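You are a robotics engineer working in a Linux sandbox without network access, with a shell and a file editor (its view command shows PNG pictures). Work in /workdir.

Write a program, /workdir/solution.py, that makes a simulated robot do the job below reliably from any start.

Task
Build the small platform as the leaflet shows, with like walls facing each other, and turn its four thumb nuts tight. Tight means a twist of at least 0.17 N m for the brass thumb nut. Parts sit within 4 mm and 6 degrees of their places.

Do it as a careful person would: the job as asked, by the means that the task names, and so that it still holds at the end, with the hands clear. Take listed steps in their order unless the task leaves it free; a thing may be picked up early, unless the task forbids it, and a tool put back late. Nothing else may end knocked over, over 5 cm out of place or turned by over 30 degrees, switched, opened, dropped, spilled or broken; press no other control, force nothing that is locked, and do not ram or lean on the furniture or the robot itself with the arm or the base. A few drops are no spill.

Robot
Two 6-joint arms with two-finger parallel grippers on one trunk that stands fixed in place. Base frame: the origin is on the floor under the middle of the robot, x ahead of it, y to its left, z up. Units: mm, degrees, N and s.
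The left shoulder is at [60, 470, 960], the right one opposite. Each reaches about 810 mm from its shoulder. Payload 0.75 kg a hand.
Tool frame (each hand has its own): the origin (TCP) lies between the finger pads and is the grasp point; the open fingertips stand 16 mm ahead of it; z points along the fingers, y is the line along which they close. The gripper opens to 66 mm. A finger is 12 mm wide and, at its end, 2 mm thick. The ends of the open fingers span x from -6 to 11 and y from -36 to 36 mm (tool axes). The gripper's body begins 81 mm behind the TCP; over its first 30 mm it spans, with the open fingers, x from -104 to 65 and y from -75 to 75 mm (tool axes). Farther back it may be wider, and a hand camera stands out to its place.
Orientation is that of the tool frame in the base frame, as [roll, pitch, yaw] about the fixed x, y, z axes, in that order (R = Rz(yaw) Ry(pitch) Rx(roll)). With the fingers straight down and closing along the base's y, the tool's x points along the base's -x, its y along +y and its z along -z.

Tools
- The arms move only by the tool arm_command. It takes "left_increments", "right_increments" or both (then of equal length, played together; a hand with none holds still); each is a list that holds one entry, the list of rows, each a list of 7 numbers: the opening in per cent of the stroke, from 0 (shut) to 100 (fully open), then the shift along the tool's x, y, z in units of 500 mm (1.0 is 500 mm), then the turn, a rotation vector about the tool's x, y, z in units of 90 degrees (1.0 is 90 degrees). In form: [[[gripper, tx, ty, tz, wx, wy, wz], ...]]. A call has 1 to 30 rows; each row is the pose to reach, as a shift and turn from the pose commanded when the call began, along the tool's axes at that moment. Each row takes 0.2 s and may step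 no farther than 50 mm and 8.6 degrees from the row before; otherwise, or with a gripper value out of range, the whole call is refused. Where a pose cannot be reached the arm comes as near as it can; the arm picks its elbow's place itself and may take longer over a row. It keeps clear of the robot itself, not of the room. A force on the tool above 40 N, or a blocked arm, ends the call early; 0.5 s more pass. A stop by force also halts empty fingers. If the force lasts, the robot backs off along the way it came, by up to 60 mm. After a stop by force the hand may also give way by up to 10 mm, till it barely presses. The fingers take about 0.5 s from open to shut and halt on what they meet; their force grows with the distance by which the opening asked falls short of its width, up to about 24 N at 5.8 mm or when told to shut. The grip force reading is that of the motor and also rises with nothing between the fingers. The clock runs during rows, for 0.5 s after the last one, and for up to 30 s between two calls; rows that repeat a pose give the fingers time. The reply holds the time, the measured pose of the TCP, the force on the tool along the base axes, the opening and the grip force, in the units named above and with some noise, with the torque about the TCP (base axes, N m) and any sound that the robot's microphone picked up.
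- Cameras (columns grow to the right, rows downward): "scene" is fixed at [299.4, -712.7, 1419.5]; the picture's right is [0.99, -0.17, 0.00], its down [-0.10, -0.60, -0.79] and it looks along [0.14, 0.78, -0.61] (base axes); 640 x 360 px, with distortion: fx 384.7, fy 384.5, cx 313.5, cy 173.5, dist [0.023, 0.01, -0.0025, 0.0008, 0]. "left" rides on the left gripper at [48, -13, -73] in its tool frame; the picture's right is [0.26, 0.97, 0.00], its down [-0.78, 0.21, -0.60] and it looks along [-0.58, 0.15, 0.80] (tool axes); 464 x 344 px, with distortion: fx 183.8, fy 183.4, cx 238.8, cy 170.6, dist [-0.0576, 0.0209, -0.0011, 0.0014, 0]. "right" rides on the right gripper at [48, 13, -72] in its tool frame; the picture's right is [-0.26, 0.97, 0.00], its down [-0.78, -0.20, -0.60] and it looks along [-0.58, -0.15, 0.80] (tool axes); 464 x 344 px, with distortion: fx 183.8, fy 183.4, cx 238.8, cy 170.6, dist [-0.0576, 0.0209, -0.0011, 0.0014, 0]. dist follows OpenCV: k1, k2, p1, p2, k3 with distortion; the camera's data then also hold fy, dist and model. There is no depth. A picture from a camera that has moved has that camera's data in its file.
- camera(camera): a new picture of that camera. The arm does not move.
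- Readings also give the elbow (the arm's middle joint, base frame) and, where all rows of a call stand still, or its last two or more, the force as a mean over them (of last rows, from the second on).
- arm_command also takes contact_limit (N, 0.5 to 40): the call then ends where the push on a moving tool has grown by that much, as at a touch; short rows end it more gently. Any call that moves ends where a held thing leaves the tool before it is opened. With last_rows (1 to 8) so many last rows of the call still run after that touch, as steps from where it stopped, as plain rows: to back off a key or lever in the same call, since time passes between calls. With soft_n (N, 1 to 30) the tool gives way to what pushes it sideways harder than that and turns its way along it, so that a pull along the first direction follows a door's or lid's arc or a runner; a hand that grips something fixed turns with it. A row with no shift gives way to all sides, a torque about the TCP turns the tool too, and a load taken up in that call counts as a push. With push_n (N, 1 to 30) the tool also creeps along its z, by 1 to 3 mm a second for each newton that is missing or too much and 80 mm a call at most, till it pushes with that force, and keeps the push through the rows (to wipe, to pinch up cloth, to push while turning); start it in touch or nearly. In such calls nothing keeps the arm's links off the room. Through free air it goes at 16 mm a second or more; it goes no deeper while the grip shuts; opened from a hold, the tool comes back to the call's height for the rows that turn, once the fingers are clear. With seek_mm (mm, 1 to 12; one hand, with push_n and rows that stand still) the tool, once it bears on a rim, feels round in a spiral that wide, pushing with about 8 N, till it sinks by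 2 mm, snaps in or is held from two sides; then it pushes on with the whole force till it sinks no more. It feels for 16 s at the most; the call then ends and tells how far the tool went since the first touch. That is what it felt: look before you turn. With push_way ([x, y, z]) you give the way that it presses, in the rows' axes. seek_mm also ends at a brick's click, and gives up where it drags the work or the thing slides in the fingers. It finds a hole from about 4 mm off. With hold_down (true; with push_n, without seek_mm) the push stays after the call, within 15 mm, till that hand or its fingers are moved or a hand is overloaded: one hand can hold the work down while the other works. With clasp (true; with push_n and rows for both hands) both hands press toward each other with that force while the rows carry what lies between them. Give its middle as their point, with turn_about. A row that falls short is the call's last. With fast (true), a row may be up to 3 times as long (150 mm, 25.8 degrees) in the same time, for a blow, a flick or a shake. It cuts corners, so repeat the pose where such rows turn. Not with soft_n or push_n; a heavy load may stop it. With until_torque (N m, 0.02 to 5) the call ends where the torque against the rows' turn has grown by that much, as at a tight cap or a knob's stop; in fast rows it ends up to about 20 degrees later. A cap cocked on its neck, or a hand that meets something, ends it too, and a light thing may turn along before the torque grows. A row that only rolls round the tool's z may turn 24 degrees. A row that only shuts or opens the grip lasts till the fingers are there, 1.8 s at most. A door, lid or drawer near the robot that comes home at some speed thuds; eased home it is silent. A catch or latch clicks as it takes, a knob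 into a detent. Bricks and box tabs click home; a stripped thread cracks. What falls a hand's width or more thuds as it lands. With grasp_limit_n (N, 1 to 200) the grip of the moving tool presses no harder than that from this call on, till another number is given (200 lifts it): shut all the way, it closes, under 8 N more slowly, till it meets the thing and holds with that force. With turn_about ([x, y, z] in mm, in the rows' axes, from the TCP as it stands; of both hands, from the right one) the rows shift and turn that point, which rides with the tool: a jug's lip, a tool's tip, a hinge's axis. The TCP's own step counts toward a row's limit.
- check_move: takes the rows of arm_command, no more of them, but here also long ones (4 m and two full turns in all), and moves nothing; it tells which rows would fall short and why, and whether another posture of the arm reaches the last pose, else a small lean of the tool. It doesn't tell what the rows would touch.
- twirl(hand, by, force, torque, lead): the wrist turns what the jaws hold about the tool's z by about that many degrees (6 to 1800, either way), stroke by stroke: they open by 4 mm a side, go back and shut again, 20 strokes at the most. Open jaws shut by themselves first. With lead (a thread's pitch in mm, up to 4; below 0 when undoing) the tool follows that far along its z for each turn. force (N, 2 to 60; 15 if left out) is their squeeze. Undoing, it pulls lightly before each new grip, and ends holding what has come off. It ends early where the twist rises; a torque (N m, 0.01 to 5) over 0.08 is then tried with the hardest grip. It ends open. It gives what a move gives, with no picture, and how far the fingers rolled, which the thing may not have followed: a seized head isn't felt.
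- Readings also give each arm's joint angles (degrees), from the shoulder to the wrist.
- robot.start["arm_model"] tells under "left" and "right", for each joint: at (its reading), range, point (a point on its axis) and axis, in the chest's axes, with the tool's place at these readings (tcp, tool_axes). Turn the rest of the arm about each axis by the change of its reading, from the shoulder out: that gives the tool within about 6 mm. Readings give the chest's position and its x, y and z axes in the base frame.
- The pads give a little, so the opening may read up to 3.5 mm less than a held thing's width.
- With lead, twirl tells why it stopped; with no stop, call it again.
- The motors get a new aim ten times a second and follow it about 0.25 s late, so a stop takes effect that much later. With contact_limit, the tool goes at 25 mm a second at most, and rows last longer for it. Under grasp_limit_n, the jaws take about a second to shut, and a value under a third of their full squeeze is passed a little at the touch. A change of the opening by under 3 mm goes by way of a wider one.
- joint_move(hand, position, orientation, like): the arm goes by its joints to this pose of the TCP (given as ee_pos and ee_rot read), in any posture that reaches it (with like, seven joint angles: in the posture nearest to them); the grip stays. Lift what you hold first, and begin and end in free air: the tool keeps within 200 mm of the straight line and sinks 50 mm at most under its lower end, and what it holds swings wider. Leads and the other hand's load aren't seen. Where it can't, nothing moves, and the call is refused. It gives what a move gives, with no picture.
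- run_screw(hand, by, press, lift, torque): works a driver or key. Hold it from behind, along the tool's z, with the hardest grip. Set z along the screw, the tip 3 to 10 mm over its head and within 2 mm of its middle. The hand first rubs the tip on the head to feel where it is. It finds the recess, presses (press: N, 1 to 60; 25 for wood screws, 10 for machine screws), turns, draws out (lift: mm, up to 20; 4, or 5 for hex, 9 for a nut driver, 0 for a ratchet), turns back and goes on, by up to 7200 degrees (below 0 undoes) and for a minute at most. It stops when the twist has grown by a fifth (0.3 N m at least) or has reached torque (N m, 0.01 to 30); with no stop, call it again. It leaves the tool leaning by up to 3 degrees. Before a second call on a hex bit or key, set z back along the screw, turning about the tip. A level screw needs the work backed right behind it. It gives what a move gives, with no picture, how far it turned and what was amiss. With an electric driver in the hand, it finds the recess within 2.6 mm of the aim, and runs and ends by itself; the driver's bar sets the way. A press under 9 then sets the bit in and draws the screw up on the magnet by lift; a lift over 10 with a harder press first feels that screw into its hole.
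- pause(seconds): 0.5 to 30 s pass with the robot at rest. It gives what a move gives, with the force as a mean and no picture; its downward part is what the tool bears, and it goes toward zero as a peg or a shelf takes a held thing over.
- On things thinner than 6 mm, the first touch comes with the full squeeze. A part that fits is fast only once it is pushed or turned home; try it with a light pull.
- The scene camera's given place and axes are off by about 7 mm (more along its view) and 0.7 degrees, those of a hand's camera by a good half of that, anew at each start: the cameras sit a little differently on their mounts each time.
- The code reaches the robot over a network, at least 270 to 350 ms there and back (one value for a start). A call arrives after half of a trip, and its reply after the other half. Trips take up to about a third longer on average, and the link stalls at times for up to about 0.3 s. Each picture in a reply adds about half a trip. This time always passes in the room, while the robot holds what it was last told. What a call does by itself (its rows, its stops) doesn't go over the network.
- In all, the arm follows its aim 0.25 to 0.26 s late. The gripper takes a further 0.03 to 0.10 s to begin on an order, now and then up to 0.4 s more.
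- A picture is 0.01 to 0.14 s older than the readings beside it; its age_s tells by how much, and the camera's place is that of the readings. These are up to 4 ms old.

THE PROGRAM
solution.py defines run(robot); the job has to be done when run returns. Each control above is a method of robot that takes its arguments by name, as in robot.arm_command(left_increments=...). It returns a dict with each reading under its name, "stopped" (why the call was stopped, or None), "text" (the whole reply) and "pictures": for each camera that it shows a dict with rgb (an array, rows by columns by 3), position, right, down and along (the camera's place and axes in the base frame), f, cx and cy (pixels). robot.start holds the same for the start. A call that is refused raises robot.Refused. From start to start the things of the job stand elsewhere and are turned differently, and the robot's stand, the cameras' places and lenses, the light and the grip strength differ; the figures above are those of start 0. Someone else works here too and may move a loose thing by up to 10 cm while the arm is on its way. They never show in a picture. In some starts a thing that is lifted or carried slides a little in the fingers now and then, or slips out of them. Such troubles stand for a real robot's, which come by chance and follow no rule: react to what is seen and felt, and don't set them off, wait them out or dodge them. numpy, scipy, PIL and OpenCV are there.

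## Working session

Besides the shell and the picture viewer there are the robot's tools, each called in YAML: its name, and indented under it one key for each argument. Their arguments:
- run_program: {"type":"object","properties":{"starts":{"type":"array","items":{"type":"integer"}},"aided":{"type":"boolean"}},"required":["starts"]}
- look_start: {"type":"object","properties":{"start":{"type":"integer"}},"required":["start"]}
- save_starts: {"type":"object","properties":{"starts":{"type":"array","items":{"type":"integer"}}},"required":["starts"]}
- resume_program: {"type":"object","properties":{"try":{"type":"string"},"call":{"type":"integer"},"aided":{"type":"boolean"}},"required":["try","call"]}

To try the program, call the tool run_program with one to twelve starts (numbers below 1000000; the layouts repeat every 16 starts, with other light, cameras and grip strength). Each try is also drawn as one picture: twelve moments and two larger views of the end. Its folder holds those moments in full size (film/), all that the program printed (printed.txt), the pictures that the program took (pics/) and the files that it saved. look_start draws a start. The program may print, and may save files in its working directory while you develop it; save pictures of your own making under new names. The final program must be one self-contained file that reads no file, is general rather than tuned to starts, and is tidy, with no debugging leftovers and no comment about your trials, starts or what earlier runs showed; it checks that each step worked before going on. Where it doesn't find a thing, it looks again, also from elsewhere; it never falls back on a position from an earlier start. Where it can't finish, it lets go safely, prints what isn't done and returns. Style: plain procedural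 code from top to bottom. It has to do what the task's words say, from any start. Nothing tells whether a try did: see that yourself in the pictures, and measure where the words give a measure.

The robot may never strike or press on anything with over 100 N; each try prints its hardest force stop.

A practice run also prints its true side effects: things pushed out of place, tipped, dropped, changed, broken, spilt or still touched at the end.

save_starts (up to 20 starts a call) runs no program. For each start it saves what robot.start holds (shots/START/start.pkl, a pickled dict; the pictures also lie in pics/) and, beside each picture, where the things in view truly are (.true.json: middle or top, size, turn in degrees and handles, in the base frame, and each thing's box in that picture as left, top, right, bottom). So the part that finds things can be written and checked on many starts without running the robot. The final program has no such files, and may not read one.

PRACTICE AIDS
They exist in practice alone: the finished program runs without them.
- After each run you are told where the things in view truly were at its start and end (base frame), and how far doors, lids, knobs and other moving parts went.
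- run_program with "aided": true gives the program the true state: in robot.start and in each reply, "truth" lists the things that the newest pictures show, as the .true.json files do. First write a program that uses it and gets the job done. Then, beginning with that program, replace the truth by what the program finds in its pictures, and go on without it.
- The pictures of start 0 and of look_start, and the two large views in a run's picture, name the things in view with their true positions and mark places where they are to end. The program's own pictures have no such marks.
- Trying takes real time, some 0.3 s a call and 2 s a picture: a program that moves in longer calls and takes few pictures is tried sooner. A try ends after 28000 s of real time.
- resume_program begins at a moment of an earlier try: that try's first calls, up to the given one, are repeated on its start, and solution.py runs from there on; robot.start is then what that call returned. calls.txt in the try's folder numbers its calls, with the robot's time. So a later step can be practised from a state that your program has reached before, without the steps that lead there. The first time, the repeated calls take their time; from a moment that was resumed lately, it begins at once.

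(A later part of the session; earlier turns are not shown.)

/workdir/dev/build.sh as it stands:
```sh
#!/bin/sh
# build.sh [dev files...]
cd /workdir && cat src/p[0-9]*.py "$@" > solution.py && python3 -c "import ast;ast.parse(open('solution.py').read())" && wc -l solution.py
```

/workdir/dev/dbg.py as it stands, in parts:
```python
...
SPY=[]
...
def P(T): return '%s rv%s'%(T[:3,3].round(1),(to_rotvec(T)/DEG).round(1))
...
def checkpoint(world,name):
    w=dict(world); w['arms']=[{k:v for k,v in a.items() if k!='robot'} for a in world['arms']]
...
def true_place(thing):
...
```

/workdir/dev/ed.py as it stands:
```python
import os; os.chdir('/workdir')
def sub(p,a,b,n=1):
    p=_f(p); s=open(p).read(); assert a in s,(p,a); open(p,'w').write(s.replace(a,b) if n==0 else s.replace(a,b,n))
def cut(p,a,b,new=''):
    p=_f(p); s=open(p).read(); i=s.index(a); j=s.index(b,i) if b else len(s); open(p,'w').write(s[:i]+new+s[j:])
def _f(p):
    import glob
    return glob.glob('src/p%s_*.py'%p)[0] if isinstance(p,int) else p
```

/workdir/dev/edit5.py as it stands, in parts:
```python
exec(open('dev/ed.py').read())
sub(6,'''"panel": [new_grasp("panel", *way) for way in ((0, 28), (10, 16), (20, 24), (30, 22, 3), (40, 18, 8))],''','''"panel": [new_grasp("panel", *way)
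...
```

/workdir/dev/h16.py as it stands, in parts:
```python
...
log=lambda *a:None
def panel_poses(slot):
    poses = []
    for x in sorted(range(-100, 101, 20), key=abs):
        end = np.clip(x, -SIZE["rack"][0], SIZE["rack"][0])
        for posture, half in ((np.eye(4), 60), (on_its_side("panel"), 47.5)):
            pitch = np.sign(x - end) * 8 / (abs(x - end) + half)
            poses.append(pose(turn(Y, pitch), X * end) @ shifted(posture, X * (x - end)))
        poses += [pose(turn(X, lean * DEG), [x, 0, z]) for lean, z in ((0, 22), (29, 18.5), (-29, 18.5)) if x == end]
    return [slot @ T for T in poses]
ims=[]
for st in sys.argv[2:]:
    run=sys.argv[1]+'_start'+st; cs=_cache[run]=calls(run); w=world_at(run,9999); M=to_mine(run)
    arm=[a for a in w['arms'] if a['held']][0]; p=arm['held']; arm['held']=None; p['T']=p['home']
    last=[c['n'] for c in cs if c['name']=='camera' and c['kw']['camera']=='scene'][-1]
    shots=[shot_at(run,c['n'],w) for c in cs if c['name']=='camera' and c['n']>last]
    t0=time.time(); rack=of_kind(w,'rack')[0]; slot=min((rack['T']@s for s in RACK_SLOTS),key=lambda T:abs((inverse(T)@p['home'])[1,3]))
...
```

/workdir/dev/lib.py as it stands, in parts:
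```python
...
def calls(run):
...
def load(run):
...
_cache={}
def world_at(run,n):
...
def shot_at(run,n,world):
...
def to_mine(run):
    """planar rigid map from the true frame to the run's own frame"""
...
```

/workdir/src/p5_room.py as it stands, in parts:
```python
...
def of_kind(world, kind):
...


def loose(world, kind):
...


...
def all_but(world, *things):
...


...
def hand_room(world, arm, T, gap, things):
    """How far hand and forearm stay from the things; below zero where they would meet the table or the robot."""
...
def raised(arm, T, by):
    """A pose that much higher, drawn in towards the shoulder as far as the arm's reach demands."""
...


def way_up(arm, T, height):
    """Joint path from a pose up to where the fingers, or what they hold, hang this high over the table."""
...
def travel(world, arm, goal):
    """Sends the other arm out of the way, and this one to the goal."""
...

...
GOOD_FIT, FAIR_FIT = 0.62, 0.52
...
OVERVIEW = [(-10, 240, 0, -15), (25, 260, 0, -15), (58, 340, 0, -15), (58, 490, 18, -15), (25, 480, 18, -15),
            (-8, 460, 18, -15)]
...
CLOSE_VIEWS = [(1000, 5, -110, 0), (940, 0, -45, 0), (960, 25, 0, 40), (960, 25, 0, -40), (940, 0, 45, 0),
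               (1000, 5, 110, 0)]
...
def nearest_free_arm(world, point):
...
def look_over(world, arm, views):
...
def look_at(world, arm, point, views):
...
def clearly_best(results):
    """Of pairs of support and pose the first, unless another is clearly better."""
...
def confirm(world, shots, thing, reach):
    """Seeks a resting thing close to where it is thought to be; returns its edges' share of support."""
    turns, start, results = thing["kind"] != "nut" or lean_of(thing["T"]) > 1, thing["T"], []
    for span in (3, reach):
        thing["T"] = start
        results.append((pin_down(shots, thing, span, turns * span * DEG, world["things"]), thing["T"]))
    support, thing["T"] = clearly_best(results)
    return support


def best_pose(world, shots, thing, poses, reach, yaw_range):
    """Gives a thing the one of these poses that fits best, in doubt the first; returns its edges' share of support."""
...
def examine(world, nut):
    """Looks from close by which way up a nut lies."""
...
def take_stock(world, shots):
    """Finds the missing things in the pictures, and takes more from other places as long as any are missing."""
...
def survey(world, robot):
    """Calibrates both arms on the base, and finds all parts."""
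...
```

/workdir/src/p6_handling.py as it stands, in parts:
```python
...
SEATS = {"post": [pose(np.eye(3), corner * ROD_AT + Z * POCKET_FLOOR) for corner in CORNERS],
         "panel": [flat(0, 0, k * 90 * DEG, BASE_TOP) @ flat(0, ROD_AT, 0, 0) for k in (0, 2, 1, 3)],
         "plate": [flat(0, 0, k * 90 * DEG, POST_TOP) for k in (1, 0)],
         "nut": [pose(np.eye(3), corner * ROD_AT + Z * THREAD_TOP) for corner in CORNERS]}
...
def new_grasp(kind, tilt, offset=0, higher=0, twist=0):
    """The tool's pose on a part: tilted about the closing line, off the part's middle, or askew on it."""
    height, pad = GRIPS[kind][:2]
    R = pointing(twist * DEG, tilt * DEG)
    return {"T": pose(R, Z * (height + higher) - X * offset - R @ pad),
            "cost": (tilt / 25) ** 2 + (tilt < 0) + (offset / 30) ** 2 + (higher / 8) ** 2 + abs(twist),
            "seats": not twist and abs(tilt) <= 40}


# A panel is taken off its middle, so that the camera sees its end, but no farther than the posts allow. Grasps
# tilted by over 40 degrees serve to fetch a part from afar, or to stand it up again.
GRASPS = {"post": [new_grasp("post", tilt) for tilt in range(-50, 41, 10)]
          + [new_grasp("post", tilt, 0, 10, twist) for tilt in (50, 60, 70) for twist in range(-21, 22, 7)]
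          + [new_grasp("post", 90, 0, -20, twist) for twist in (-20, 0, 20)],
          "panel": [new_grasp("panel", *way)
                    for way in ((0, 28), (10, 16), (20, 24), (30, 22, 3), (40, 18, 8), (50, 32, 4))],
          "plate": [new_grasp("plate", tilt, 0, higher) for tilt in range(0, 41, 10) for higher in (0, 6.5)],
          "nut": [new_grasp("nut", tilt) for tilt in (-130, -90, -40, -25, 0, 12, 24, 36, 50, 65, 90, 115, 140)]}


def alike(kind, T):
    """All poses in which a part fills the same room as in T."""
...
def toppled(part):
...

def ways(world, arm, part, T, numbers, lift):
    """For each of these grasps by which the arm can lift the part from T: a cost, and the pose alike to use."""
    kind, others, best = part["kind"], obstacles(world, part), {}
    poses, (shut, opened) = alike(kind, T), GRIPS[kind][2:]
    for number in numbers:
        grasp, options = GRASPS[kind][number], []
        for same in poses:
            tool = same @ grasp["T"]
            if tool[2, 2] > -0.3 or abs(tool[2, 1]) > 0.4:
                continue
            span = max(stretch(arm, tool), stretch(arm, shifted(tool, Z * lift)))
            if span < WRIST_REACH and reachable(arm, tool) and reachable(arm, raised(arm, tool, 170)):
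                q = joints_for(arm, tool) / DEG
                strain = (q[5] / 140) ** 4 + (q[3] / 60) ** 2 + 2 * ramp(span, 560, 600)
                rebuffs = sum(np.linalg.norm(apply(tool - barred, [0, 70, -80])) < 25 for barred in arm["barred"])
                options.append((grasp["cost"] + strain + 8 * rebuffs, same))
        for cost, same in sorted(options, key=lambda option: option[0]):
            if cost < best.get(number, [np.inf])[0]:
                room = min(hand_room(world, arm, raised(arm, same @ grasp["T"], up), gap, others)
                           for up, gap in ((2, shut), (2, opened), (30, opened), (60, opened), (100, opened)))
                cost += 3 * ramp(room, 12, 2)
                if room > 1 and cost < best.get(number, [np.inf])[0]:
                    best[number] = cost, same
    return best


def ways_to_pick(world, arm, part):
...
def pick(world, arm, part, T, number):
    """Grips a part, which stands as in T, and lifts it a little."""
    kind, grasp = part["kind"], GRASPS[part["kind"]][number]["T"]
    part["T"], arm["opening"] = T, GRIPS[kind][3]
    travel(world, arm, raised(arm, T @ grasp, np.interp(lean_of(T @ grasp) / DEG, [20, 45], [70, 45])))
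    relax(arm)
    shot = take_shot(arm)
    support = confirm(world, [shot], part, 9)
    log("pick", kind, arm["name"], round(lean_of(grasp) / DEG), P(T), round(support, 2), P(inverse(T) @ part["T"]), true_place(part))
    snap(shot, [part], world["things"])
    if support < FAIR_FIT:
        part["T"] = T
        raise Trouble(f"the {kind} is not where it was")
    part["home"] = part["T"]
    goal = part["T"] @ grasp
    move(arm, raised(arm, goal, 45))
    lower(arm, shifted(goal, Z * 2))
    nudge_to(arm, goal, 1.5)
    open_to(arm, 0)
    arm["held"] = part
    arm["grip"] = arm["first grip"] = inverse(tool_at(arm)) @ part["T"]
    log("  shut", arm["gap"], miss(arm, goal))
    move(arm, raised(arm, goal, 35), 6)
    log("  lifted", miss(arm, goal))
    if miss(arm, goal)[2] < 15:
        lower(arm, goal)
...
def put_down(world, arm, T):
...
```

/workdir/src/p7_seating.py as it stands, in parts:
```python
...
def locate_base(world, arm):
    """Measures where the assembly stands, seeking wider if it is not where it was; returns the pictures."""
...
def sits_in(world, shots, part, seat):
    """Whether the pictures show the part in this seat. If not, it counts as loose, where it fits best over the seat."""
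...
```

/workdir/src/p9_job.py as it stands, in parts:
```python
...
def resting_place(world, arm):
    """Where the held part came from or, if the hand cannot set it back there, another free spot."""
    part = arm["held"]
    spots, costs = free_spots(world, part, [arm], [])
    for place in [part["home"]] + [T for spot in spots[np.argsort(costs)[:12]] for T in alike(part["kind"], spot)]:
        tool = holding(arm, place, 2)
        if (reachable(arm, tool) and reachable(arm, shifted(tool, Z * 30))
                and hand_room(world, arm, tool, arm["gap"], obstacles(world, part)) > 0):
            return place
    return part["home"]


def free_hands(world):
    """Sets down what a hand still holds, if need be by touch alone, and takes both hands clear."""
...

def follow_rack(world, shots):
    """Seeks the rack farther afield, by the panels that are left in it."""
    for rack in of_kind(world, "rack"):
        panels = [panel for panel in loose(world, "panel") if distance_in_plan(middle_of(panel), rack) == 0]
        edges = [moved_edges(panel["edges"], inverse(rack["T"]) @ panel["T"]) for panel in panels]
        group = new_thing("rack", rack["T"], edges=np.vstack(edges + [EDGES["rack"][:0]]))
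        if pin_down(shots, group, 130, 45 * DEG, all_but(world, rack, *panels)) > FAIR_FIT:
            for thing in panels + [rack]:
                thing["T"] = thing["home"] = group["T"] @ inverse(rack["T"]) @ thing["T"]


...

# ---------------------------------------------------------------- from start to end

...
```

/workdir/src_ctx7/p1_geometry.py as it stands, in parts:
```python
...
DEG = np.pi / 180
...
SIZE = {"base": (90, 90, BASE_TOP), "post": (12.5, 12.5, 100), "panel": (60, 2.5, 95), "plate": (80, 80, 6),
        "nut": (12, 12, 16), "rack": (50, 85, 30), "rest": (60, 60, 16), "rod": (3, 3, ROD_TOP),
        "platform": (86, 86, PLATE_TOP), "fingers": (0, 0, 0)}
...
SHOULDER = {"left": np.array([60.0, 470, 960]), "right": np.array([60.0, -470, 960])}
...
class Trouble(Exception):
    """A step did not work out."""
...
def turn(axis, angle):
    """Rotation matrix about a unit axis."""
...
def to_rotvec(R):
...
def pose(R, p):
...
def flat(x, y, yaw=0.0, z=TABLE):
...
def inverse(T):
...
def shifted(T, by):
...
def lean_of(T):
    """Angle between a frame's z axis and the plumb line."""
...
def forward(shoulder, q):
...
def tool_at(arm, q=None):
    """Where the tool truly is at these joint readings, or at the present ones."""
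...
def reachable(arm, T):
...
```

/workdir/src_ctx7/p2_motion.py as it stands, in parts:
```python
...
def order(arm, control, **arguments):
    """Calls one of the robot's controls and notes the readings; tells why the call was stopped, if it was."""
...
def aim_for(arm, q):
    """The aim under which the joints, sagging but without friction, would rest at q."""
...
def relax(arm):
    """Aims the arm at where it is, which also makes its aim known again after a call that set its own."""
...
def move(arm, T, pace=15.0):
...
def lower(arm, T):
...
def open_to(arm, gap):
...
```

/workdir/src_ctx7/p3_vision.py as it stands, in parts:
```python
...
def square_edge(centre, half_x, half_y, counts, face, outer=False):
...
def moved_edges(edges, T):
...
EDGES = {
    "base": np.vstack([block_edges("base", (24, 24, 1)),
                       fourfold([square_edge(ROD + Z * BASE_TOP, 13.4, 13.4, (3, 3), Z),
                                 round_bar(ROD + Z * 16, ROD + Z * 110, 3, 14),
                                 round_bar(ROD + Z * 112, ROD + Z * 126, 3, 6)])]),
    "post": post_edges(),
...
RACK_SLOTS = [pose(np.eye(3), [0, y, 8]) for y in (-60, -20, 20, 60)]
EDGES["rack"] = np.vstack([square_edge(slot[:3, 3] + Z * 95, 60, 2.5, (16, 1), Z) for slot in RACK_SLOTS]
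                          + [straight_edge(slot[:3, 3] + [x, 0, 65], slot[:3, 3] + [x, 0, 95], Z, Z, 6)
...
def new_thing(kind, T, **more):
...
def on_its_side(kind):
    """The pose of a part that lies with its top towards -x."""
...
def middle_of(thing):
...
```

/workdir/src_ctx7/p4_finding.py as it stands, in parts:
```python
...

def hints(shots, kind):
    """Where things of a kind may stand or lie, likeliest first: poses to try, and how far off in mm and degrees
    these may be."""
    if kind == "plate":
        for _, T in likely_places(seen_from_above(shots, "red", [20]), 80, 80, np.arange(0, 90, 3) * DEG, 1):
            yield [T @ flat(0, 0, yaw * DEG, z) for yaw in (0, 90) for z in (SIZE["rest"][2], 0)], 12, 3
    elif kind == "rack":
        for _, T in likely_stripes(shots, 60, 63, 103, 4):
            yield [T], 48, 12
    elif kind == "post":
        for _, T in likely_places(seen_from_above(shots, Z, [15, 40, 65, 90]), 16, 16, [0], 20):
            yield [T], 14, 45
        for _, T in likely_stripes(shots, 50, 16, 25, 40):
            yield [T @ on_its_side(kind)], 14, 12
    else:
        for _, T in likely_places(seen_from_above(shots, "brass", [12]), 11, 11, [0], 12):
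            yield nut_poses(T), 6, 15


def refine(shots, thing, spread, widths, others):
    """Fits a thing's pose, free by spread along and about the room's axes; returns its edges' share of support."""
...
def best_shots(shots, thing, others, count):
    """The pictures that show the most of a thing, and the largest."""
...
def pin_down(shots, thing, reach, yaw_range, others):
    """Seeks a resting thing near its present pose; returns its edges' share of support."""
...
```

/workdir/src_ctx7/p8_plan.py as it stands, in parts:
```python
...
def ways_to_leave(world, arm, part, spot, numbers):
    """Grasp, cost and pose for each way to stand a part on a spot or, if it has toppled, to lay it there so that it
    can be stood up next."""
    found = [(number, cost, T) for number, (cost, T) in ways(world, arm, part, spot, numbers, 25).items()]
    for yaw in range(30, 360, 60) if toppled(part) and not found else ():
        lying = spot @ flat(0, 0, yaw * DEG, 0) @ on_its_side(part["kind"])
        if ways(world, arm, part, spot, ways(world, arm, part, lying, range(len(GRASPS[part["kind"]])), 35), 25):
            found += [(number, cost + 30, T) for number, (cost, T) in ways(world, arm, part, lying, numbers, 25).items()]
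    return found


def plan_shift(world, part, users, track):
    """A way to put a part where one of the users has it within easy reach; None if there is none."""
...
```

View /workdir/v/t2.png

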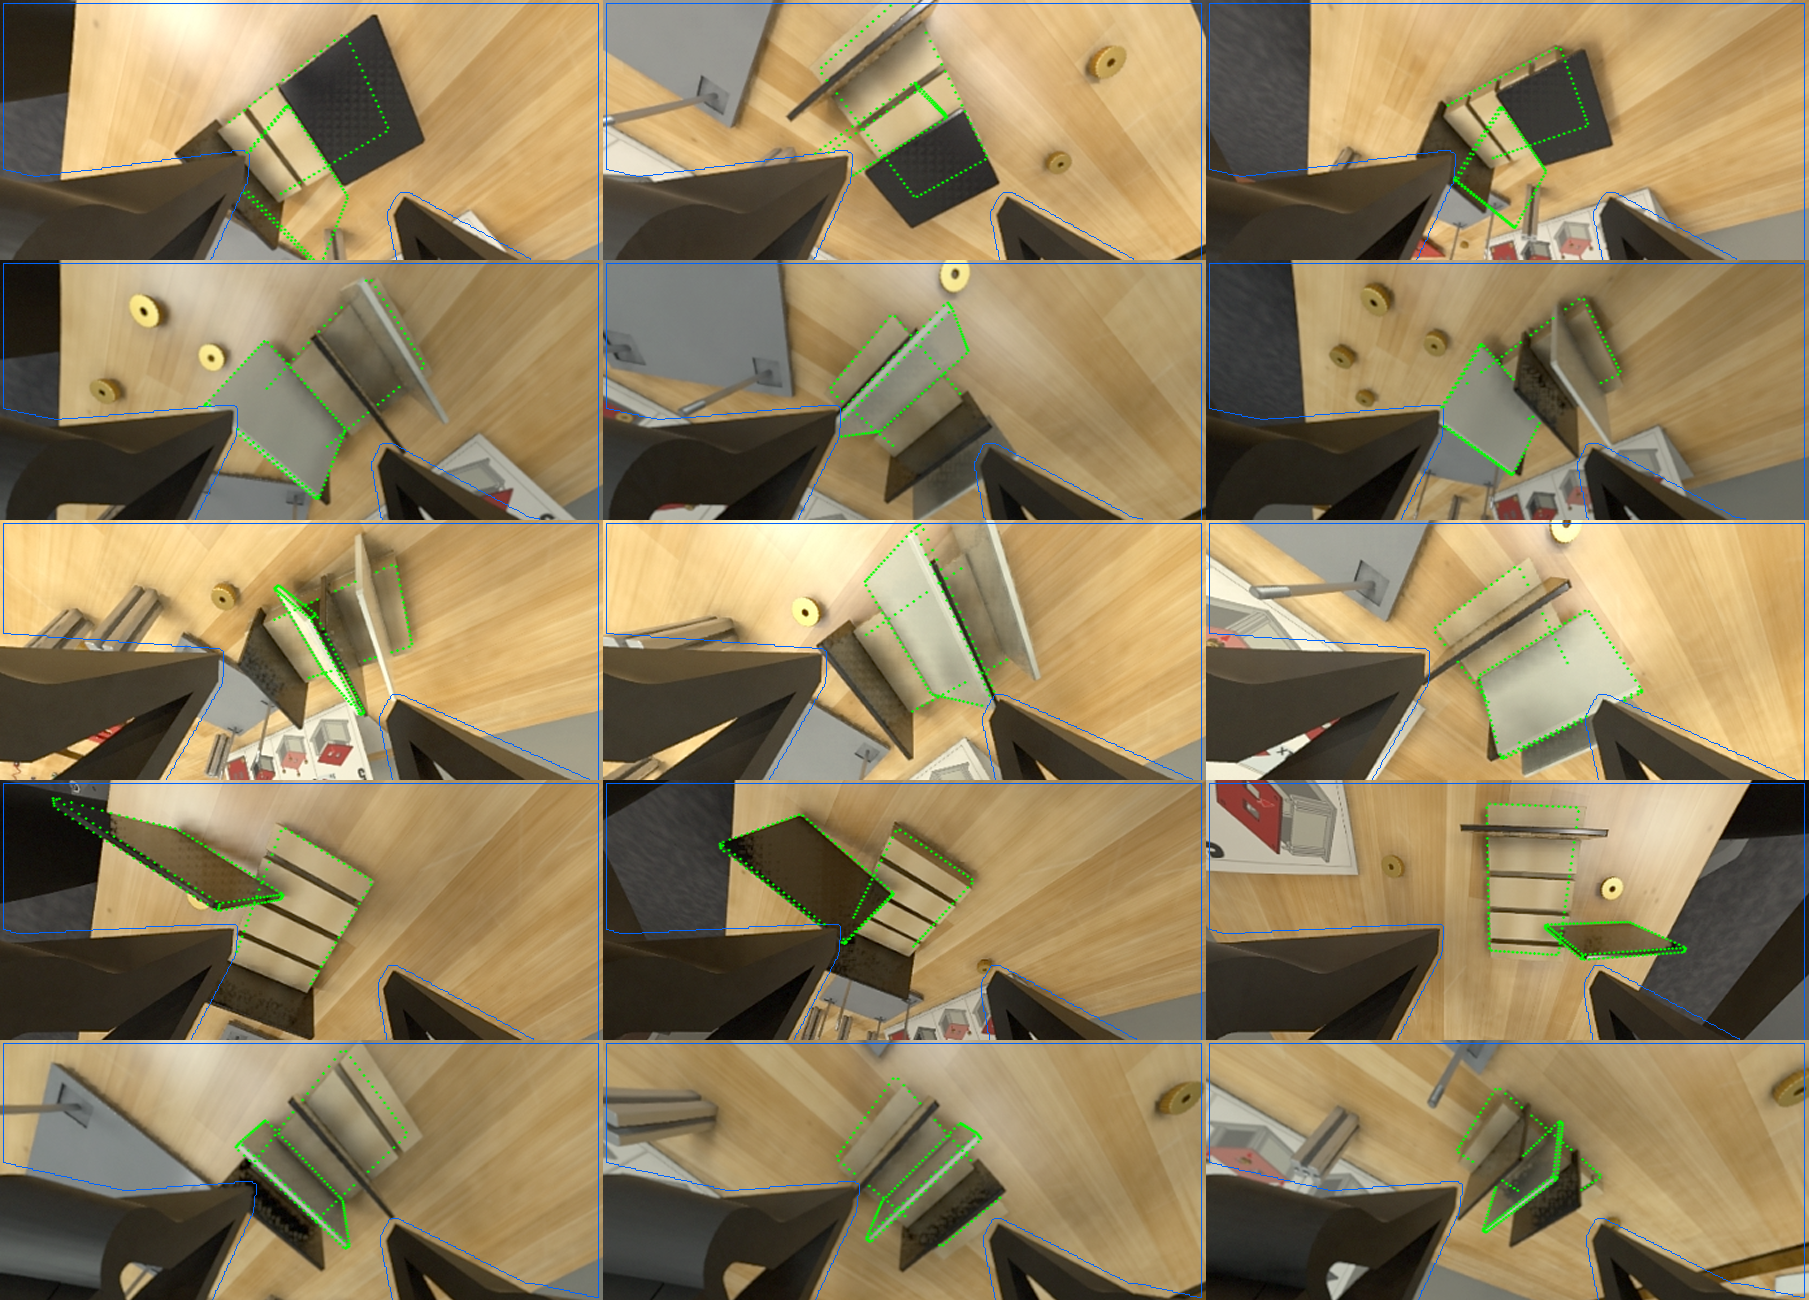

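```bash
cd /workdir && cat > /tmp/e2.py <<'EOF'
exec(open('dev/ed.py').read())
sub(6,'''          "panel": [new_grasp("panel", *way)
                    for way in ((0, 28), (10, 16), (20, 24), (30, 22, 3), (40, 18, 8), (50, 32, 4))],
''','''          "panel": [new_grasp("panel", *way)
                    for way in ((0, 28), (10, 16), (20, 24), (30, 22, 3), (40, 18, 8), (50, 32, 4), (50, 54, -25))]
          + [dict(new_grasp("panel", tilt, -35), seats=False) for tilt in (-20, -30, -40)]
          + [new_grasp("panel", 70, 56, -25, twist) for twist in (-25, 0, 25)],
''')
sub(6,'''            if tool[2, 2] > -0.3 or abs(tool[2, 1]) > 0.4:
''','''            if tool[2, 2] > -0.3 or (abs(tool[2, 1]) > 0.4 and kind != "panel"):
''')
sub(6,'''hand_room(world, arm, raised(arm, same @ grasp["T"], up), gap, others)''','''hand_room(world, arm, short_of(arm, same @ grasp["T"], up), gap, others)''')
sub(6,'''def ways(world''','''def short_of(arm, T, by):
    """A pose on the hand's way to a grasp: from above or, where one finger goes under the part, along the fingers."""
    return shifted(T, -T[:3, 2] * by) if abs(T[2, 1]) > 0.4 else raised(arm, T, by)


def ways(world''')
sub(6,'''    travel(world, arm, raised(arm, T @ grasp, np.interp''','''    travel(world, arm, short_of(arm, T @ grasp, np.interp''')
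sub(6,'''    move(arm, raised(arm, goal, 45))
    lower(arm, shifted(goal, Z * 2))
''','''    move(arm, short_of(arm, goal, 45))
    lower(arm, short_of(arm, goal, 2))
''')
sub(8,'''if toppled(part) and not found else ():''','''if toppled(part) and not found and part["kind"] != "panel" else ():''')
sub(5,'''turns * span * DEG''','''turns * min(span, 45) * DEG''')
sub(9,'''    for place in [part["home"]] + [T''','''    homes = [part["home"]] * bool(lean_of(part["home"]) < 5 * DEG)
    for place in homes + [T''')
cut(9,'def follow_rack(','# ---------------------------------------------------------------- from start','''def follow_rack(world, shots, rack):
    """Seeks the rack, by its outline and the panels that are left in it."""
    panels = loose(world, "panel")
    edges = [moved_edges(panel["edges"], inverse(rack["T"]) @ panel["T"]) for panel in panels if "home" not in panel]
    group = new_thing("rack", rack["T"], edges=np.vstack([EMPTY_RACK] + edges))
    support = confirm(dict(world, things=all_but(world, rack, *panels)), shots, group, 110)
    log("rack", round(support, 2), P(inverse(rack["T"]) @ group["T"]))
    if support > FAIR_FIT:
        for thing in panels + [rack]:
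            thing["T"] = group["T"] @ inverse(rack["T"]) @ thing["T"]


def seek_panel(world, shots, panel, places):
    """Seeks a panel at these places and about its slot, however it leans; returns its edges' share of support."""
    slots = [rack["T"] @ slot for rack in of_kind(world, "rack") for slot in RACK_SLOTS]
    slot = min(slots, key=lambda T: abs((inverse(T) @ places[0])[1, 3]))
    others, results = all_but(world, panel), []
    for T in places + panel_poses(slot):
        panel["T"] = T
        pin_down(shots, panel, 12, 0, others)
        spread = [3, 3, 3, 5 * DEG, 5 * DEG, 2 * DEG]
        results.append((refine(best_shots(shots, panel, others, 8), panel, spread, (3, 2, 1.2, 0.8), others), panel["T"]))
    support, panel["T"] = clearly_best(results)
    return support


def is_there(world, shots, part):
    """Seeks a loose part in the seat it was bound for, where it was last seen and where it was picked up."""
    places = [part["T"], part.get("home", part["T"])]
    if "bound for" in part:
        seat = part.pop("bound for")
        if sits_in(world, shots, part, seat):
            return True
        places.append(part["T"])
    if part["kind"] == "panel":
        support = seek_panel(world, shots, part, places)
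    else:
        support = best_pose(world, shots, part, places, 12, 12)
    log("again", part["kind"], round(support, 2), P(part["T"]), true_place(part))
    if support < FAIR_FIT:
        part["T"] = places[1]
    return support > FAIR_FIT


def look_again(world):
    """Checks where everything is, and seeks what is no longer there."""
    shots = locate_base(world, nearest_free_arm(world, world["base"]["T"][:3, 3]))
    for arm in world["arms"]:
        shots += look_over(world, arm, OVERVIEW)
    for rack in of_kind(world, "rack") if loose(world, "panel") else []:
        shots += look_at(world, nearest_free_arm(world, middle_of(rack)), middle_of(rack) + Z * 40, CLOSE_VIEWS)
        follow_rack(world, shots, rack)
    gone = [part for kind in SEATS for part in loose(world, kind) if not is_there(world, shots, part)]
    world["things"] = all_but(world, *[part for part in gone if part["kind"] != "panel"])
    known = list(world["things"])
    take_stock(world, shots)
    for nut in [thing for thing in all_but(world, *known) if thing["kind"] == "nut"]:
        examine(world, nut)


''')
sub(3,'''EDGES["rack"] = ''','''EMPTY_RACK = np.vstack([square_edge(Z * 30, 50, 85, (12, 20), Z, True)]
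                       + [square_edge(slot[:3, 3] + Z * 22, 50, 3.2, (10, 1), Z) for slot in RACK_SLOTS])
EDGES["rack"] = ''')
sub(4,'''def hints(''','''def panel_poses(slot):
    """The ways in which a panel may come to rest at a slot of the rack: anywhere along it on its long or short edge,
    tipped over the rack's end, or on the rim, where it stands, leans on the next panel or lies flat."""
    poses = []
    for x in range(-100, 101, 20):
        end = np.clip(x, -SIZE["rack"][0], SIZE["rack"][0])
        for posture, half in ((np.eye(4), 60), (on_its_side("panel"), 47.5)):
            pitch = np.sign(x - end) * 8 / (abs(x - end) + half)
            poses.append(pose(turn(Y, pitch), X * end) @ shifted(posture, X * (x - end)))
        if x == end:
            poses += [pose(turn(X, lean * DEG), [x, 0, z]) for lean, z in ((0, 22), (29, 19), (-29, 19), (90, 24), (-90, 24))]
    return [slot @ T for T in poses]


def hints(''')
EOF
python3 /tmp/e2.py && cat > dev/h17.py <<'EOF'
exec(open('/workdir/dev/lib.py').read())
for st in sys.argv[2:]:
    run=sys.argv[1]+'_start'+st; cs=_cache[run]=calls(run); w=world_at(run,9999); M=to_mine(run)
    arm=[a for a in w['arms'] if a['held']][0]; p=arm['held']; arm['held']=None; p['T']=p['home']
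    last=[c['n'] for c in cs if c['name']=='camera' and c['kw']['camera']=='scene'][-1]
    shots=[shot_at(run,c['n'],w) for c in cs if c['name']=='camera' and c['n']>last]
    print('==',st); t0=time.time(); follow_rack(w,shots,of_kind(w,'rack')[0]); t1=time.time()
    for q in loose(w,'panel'): is_there(w,shots,q)
    print('  time %.0f %.0f'%(t1-t0,time.time()-t1),'picks',{n:round(c[0]) for n,c in ways_to_pick(w,arm,p).items()}); pl=plan_shift(w,p,w['arms'],[]); print('  shift',pl and pl[2],flush=True); _cache.clear()
    pickle.dump((dict(w,arms=[{k:v for k,v in a.items() if k!='robot'} for a in w['arms']]),p),open('/tmp/w%s.pkl'%st,'wb'))
EOF
(python3 dev/h17.py 030 0 5 8 > /tmp/a.txt 2>&1 &); python3 dev/h17.py 030 2 4 7; cat /tmp/a.txt
```

```text
== 2
rack 0.6 [0.1 1.4 0. ] rv[0.  0.  0.5]
again panel 0.95 [510.7 274.8 769.7] rv[ 18.8 114.4 117.6] 
again panel 0.89 [473.4 206.8 746.1] rv[ -0.4   0.2 159.6] 
  time 15 14 picks {}
  shift None
== 4
rack 0.46 [ 0.  -0.1  0. ] rv[0.  0.  0.3]
again panel 0.82 [548.4 323.6 747.9] rv[ -0.3  -0.1 -13.7] 
again panel 0.83 [542.  284.9 746.5] rv[ -0.4  -0.  166.3] 
again panel 0.84 [511.9 251.6 766. ] rv[ -4.7 -40.3 161.7] 
again panel 0.79 [522.  205.5 752.5] rv[ -0.4  -1.3 165.8] 
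  time 16 24 picks {}
  shift None
== 7
rack 0.51 [0.3 0.  0. ] rv[0.  0.  0.8]
again panel 0.86 [513.3 441.5 747. ] rv[ -0.3  -0.8 -13.2] 
again panel 0.67 [519.1 398.5 748.5] rv[  1.6   6.  167.1] 
again panel 0.78 [495.4 360.7 765.6] rv[  4.5  44.8 160.9] 
again panel 0.88 [502.5 320.9 746.1] rv[ -0.1   0.1 167.3] 
  time 12 22 picks {}
  shift None
== 0
rack 0.77 [-0.5 -0.2  0. ] rv[0.  0.  0.6]
again panel 0.91 [516.4 321.2 746.1] rv[-3.6 -0.1  1.3] 
  time 10 7 picks {0: 1, 1: 0, 2: 1, 3: 3, 4: 7, 7: 4, 8: 5}
  shift 1
== 5
rack 0.75 [ 0.1 -0.1  0. ] rv[ 0.  0. -0.]
again panel 0.89 [481.7 365.5 746.3] rv[ -0.   -0.1 -13. ] 
  time 12 6 picks {0: 1, 1: 0, 2: 1, 3: 2}
  shift 1
== 8
rack 0.74 [-0.3  0.8  0. ] rv[ 0.   0.  -0.1]
again panel 0.9 [480.4 179.2 747.4] rv[-0.2 -0.5  7.9] 
again panel 0.87 [389.7 263.3 759.1] rv[  1.1 -19.1   7.7] 
  time 13 10 picks {0: 1, 1: 1, 2: 2, 3: 3, 4: 5, 5: 7, 6: 18, 7: 3, 8: 4, 9: 5, 12: 48}
  shift 1
```

```bash
cd /workdir && cat > dev/h18.py <<'EOF'
exec(open('/workdir/dev/lib.py').read())
import itertools
for st in sys.argv[1:]:
    w,p=pickle.load(open('/tmp/w%s.pkl'%st,'rb')); arm=w['arms'][0]; rack=of_kind(w,'rack')[0]
    print('==',st,P(inverse(rack['T'])@p['T']),P(rack['T'])); out=[]
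    for tilt,off,hi,tw in itertools.product((20,30,40,50,60,70,80,90),(48,52,56,60),(-50,-35,-20,0,15),(-35,-25,-12,0,12,25,35)):
        g=new_grasp('panel',tilt,off,hi,tw)
        for same in alike('panel',p['T']):
            tool=same@g['T']
            if tool[2,2]>-.3 or not reachable(arm,tool) or not reachable(arm,raised(arm,tool,170)): continue
            r=[min(hand_room(w,arm,short_of(arm,tool,up),gap,all_but(w,p)) for up in (2,30,60)) for gap in (22,14)]
            out.append((round(r[0],1),round(r[1],1),tilt,off,hi,tw))
    print(len(out),*[tuple(map(float,o)) for o in sorted(out)[::-1][:10]],sep='\n'); print('no twist',*[tuple(map(float,o)) for o in sorted(out)[::-1] if o[-1]==0][:5])
EOF
python3 dev/h18.py 2 4 7
```

```text
== 2 [-11.5 -16.8  29.7] rv[88.3  1.4 -0.2] [494.  263.1 740. ] rv[  0.    0.  159.6]
88
(-1.0, -1.0, 50.0, 60.0, 15.0, 35.0)
(-1.0, -1.0, 50.0, 60.0, 15.0, 25.0)
(-1.0, -1.0, 50.0, 60.0, 15.0, -35.0)
(-1.0, -1.0, 50.0, 60.0, 0.0, 35.0)
(-1.0, -1.0, 50.0, 60.0, 0.0, 25.0)
(-1.0, -1.0, 50.0, 60.0, -20.0, 35.0)
(-1.0, -1.0, 50.0, 60.0, -35.0, 35.0)
(-1.0, -1.0, 50.0, 56.0, 15.0, 35.0)
(-1.0, -1.0, 50.0, 56.0, 15.0, 25.0)
(-1.0, -1.0, 50.0, 56.0, 15.0, -35.0)
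no twist
== 4 [20.9 19.  26. ] rv[-28.   -0.2   0.2] [536.7 265.  740. ] rv[  0.    0.  166.1]
502
(20.0, 20.0, 40.0, 60.0, -35.0, -25.0)
(20.0, 20.0, 40.0, 60.0, -35.0, -35.0)
(20.0, 20.0, 40.0, 60.0, -50.0, -12.0)
(20.0, 20.0, 40.0, 60.0, -50.0, -25.0)
(20.0, 20.0, 40.0, 60.0, -50.0, -35.0)
(20.0, 20.0, 40.0, 56.0, -50.0, -25.0)
(20.0, 20.0, 40.0, 56.0, -50.0, -35.0)
(20.0, 20.0, 30.0, 60.0, -50.0, -12.0)
(20.0, 20.0, 30.0, 60.0, -50.0, -25.0)
(20.0, 19.8, 30.0, 60.0, -50.0, -35.0)
no twist (18.2, 19.5, 40.0, 60.0, -50.0, 0.0) (16.0, 16.7, 30.0, 60.0, -50.0, 0.0) (15.4, 16.8, 40.0, 60.0, -35.0, 0.0) (14.6, 15.3, 30.0, 60.0, -35.0, 0.0) (14.5, 15.9, 40.0, 56.0, -50.0, 0.0)
== 7 [15.6 23.  25.6] rv[31.   0.6  0. ] [515.9 379.5 740. ] rv[  0.    0.  166.6]
401
(18.2, 18.1, 30.0, 60.0, -50.0, 35.0)
(17.2, 17.7, 30.0, 60.0, -50.0, 25.0)
(15.9, 15.8, 30.0, 56.0, -50.0, 35.0)
(15.5, 14.1, 30.0, 60.0, -35.0, 35.0)
(15.1, 14.4, 40.0, 60.0, -20.0, 35.0)
(14.1, 13.5, 30.0, 52.0, -50.0, 35.0)
(14.0, 14.8, 30.0, 56.0, -50.0, 25.0)
(14.0, 11.8, 30.0, 56.0, -35.0, 35.0)
(13.6, 13.4, 30.0, 60.0, -35.0, 25.0)
(12.7, 11.5, 30.0, 60.0, -20.0, 35.0)
no twist (6.0, 7.0, 40.0, 60.0, 15.0, 0.0) (5.3, 7.6, 30.0, 60.0, 15.0, 0.0) (4.5, 8.0, 20.0, 60.0, 15.0, 0.0) (4.5, 4.4, 20.0, 56.0, 15.0, 0.0) (4.2, 3.0, 40.0, 56.0, 15.0, 0.0)
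```

```bash
cd /workdir && cat > dev/h18.py <<'EOF'
exec(open('/workdir/dev/lib.py').read())
import itertools
# coverage of leaning panels over all racks
worlds=[]
for st in range(12):
    w=world_at('030_start%d'%st,9999)
    for a in w['arms']: a['held']=None
    worlds.append(w)
cands=list(itertools.product((10,25,40,55),(54,),(-30,-15,10),(-35,-20,0,20,35)))
G=[new_grasp('panel',*c) for c in cands]; GRASPS['panel']=G; rows=[]
for w in worlds:
    rack=of_kind(w,'rack')[0]; rest=[t for t in w['things'] if t['kind'] not in('panel','post')]; arm=w['arms'][0]
    s=np.sign(rack['T'][0,0])
    for lean in (29,-29):
        for dx in (8,40):
            p=new_thing('panel',rack['T']@RACK_SLOTS[1]@pose(turn(X,lean*DEG),[-dx*s,2*np.sign(lean),18.5]))
            w['things']=rest+[p]+[new_thing('panel',rack['T']@RACK_SLOTS[k]@pose(turn(X,np.sign(lean)*4*DEG*(k==1-np.sign(lean))),Z*0)) for k in(0,2,3)]
            picks=ways_to_pick(w,arm,p); ends=ways(w,arm,p,rack['T']@RACK_SLOTS[1],picks,25); rows.append([n in ends for n in range(len(G))])
R=np.array(rows); print(R.any(1).mean(), R[::2].any(1).mean())
for k in np.argsort(-R.sum(0))[:14]: print(cands[k],R[::2,k].sum(),R[1::2,k].sum())
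left=np.ones(len(R),bool)
for _ in range(5):
    k=np.argmax(R[left].sum(0)); print('greedy',cands[k],R[left,k].sum()); left&=~R[:,k]
EOF
python3 dev/h18.py
```

```text
0.5208333333333334 0.041666666666666664
(10, 54, -15, 0) 0 24
(10, 54, 10, 20) 0 24
(10, 54, 10, -35) 0 24
(10, 54, 10, 35) 0 24
(10, 54, 10, 0) 0 24
(10, 54, 10, -20) 0 24
(25, 54, 10, 35) 0 24
(25, 54, 10, 20) 0 23
(25, 54, 10, -35) 0 22
(25, 54, 10, -20) 0 22
(10, 54, -15, 35) 0 22
(25, 54, 10, 0) 0 22
(10, 54, -15, -35) 0 20
(10, 54, -15, 20) 0 19
greedy (10, 54, -15, 0) 24
greedy (55, 54, -30, 0) 1
greedy (10, 54, -30, -35) 0
greedy (10, 54, -30, -35) 0
greedy (10, 54, -30, -35) 0
```

```bash
cd /workdir && sed -i 's/^cands=.*/cands=list(itertools.product((10,25,35,45,55),(54,58,61),(-38,-28,10),(0,)))/; s/for dx in (8,40)/for dx in (0,6,12,30)/; s/print(R.any(1).mean(), R\[::2\].any(1).mean())/print([R[i::4].any(1).mean() for i in range(4)])/; s/R\[::2,k\].sum(),R\[1::2,k\].sum()/[int(R[i::4,k].sum()) for i in range(4)]/' dev/h18.py && python3 dev/h18.py
```

```text
[np.float64(0.041666666666666664), np.float64(0.125), np.float64(1.0), np.float64(1.0)]
(10, 58, 10, 0) [0, 0, 24, 24]
(10, 61, 10, 0) [0, 0, 24, 24]
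(25, 58, 10, 0) [0, 0, 22, 22]
(25, 61, 10, 0) [0, 0, 22, 22]
(10, 54, 10, 0) [0, 0, 0, 24]
(25, 54, 10, 0) [0, 0, 0, 22]
(35, 58, 10, 0) [0, 0, 11, 10]
(35, 61, 10, 0) [0, 0, 8, 7]
(35, 54, 10, 0) [0, 0, 0, 10]
(35, 61, -38, 0) [0, 3, 3, 3]
(35, 61, -28, 0) [0, 3, 3, 3]
(35, 58, -28, 0) [0, 0, 3, 3]
(35, 58, -38, 0) [0, 0, 3, 3]
(45, 58, -28, 0) [0, 2, 2, 2]
greedy (10, 58, 10, 0) 48
greedy (35, 61, -38, 0) 3
greedy (55, 61, -38, 0) 1
greedy (10, 54, -38, 0) 0
greedy (10, 54, -38, 0) 0
```

```bash
cd /workdir && cat > /tmp/e3.py <<'EOF'
exec(open('dev/ed.py').read())
cut(6,'''          "panel": [new_grasp("panel", *way)''','''          "plate": [new_grasp("plate"''','''          "panel": [new_grasp("panel", *way)
                    for way in ((0, 28), (10, 16), (20, 24), (30, 22, 3), (40, 18, 8), (50, 32, 4),
                                (10, 46, 10), (10, 59, 10), (-10, -58, 10))],
''')
sub(6,'''"seats": not twist and abs(tilt) <= 40}''','''"seats": not twist and max(abs(tilt), abs(offset)) <= 40}''')
sub(6,'''# tilted by over 40 degrees serve to fetch a part from afar, or to stand it up again.''','''# that are askew, steeply tilted or at a corner serve to fetch a part from afar, or to stand it up again.''')
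sub(4,'''    tipped over the rack's end, or on the rim, where it stands, leans on the next panel or lies flat."""''','''    tipped over the rack's end, or on the rim, where it stands or leans on the next panel."""''')
sub(4,''', (-29, 19), (90, 24), (-90, 24))]''',''', (-29, 19))]''')
EOF
python3 /tmp/e3.py && cat > dev/x22.py <<'EOF'
# a panel that first swings in the fingers and then falls; the program recovers
def walls():
    SPY[0].camera(camera='scene'); return [(t['name'][0],*map(int,t['centre']),int(t['yaw']),t['tilt']) for t in SPY[0].truth if 'wall' in t['name'] or 'rack' in t['name']]
real_seat=seat_part
def fade(world,a,rng):
    path=way_up(a,tool_at(a),160); path=[path[0]+(path[1]-path[0])*.5]+path[1:]; row=int(rng.integers(1,5))
    aims=[aim_for(a,q) for q in path]; back=inverse(forward(SHOULDER[a['name']],a['aim'])); steps=[back@forward(SHOULDER[a['name']],m) for m in aims]
    rows=[[0 if k<row else 13]+(s[:3,3]/500).tolist()+(to_rotvec(s)/(90*DEG)).tolist() for k,s in enumerate(steps)]
    order(a,'arm_command',**{a['name']+'_increments':[rows]},grasp_limit_n=1); relax(a)
    order(a,'arm_command',**{a['name']+'_increments':[[[0]*7]]},grasp_limit_n=200); open_to(a,0); return row
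def main(robot):
    world={"arms": [], "things": [], "surveyed": False}; survey(world,robot)
    rng=np.random.default_rng(int(world['base']['T'][0,3]*100)); order_=sorted(loose(world,'panel'),key=lambda p:rng.random())
    for p in order_[:3]:
        a=world['arms'][0]; o={n:v for n,v in ways_to_pick(world,a,p).items() if n<4}
        if not o: print('no way'); continue
        n=rng.choice(list(o)); before=walls(); pick(world,a,p,o[n][1],n); row=fade(world,a,rng); checkpoint(world,'slip'); k=SPY[0].n
        free_hands(world); after=walls(); print('grasp',n,'row',row,'call',k,[b for b in before if b not in after],'->',[b for b in after if b not in before],end=' ')
        for _ in range(2):
            try:
                free_hands(world); look_again(world); o=ways_to_pick(world,a,p); rack=of_kind(world,'rack')[0]
                slot=min((rack['T']@s for s in RACK_SLOTS),key=lambda T:abs((inverse(T)@p['home'])[1,3])); e=ways(world,a,p,slot,o,25)
                if not e: raise Trouble('no way')
                n=min(e,key=lambda n:o[n][0]); pick(world,a,p,o[n][1],n); put_down(world,a,e[n][1]); print('BACK',n); break
            except Trouble as t: log('TROUBLE',t); print(t,end='; ')
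        else: free_hands(world); return
        free_hands(world)
EOF
dev/build.sh dev/dbg.py dev/x22.py
```

```text
2194 solution.py
```

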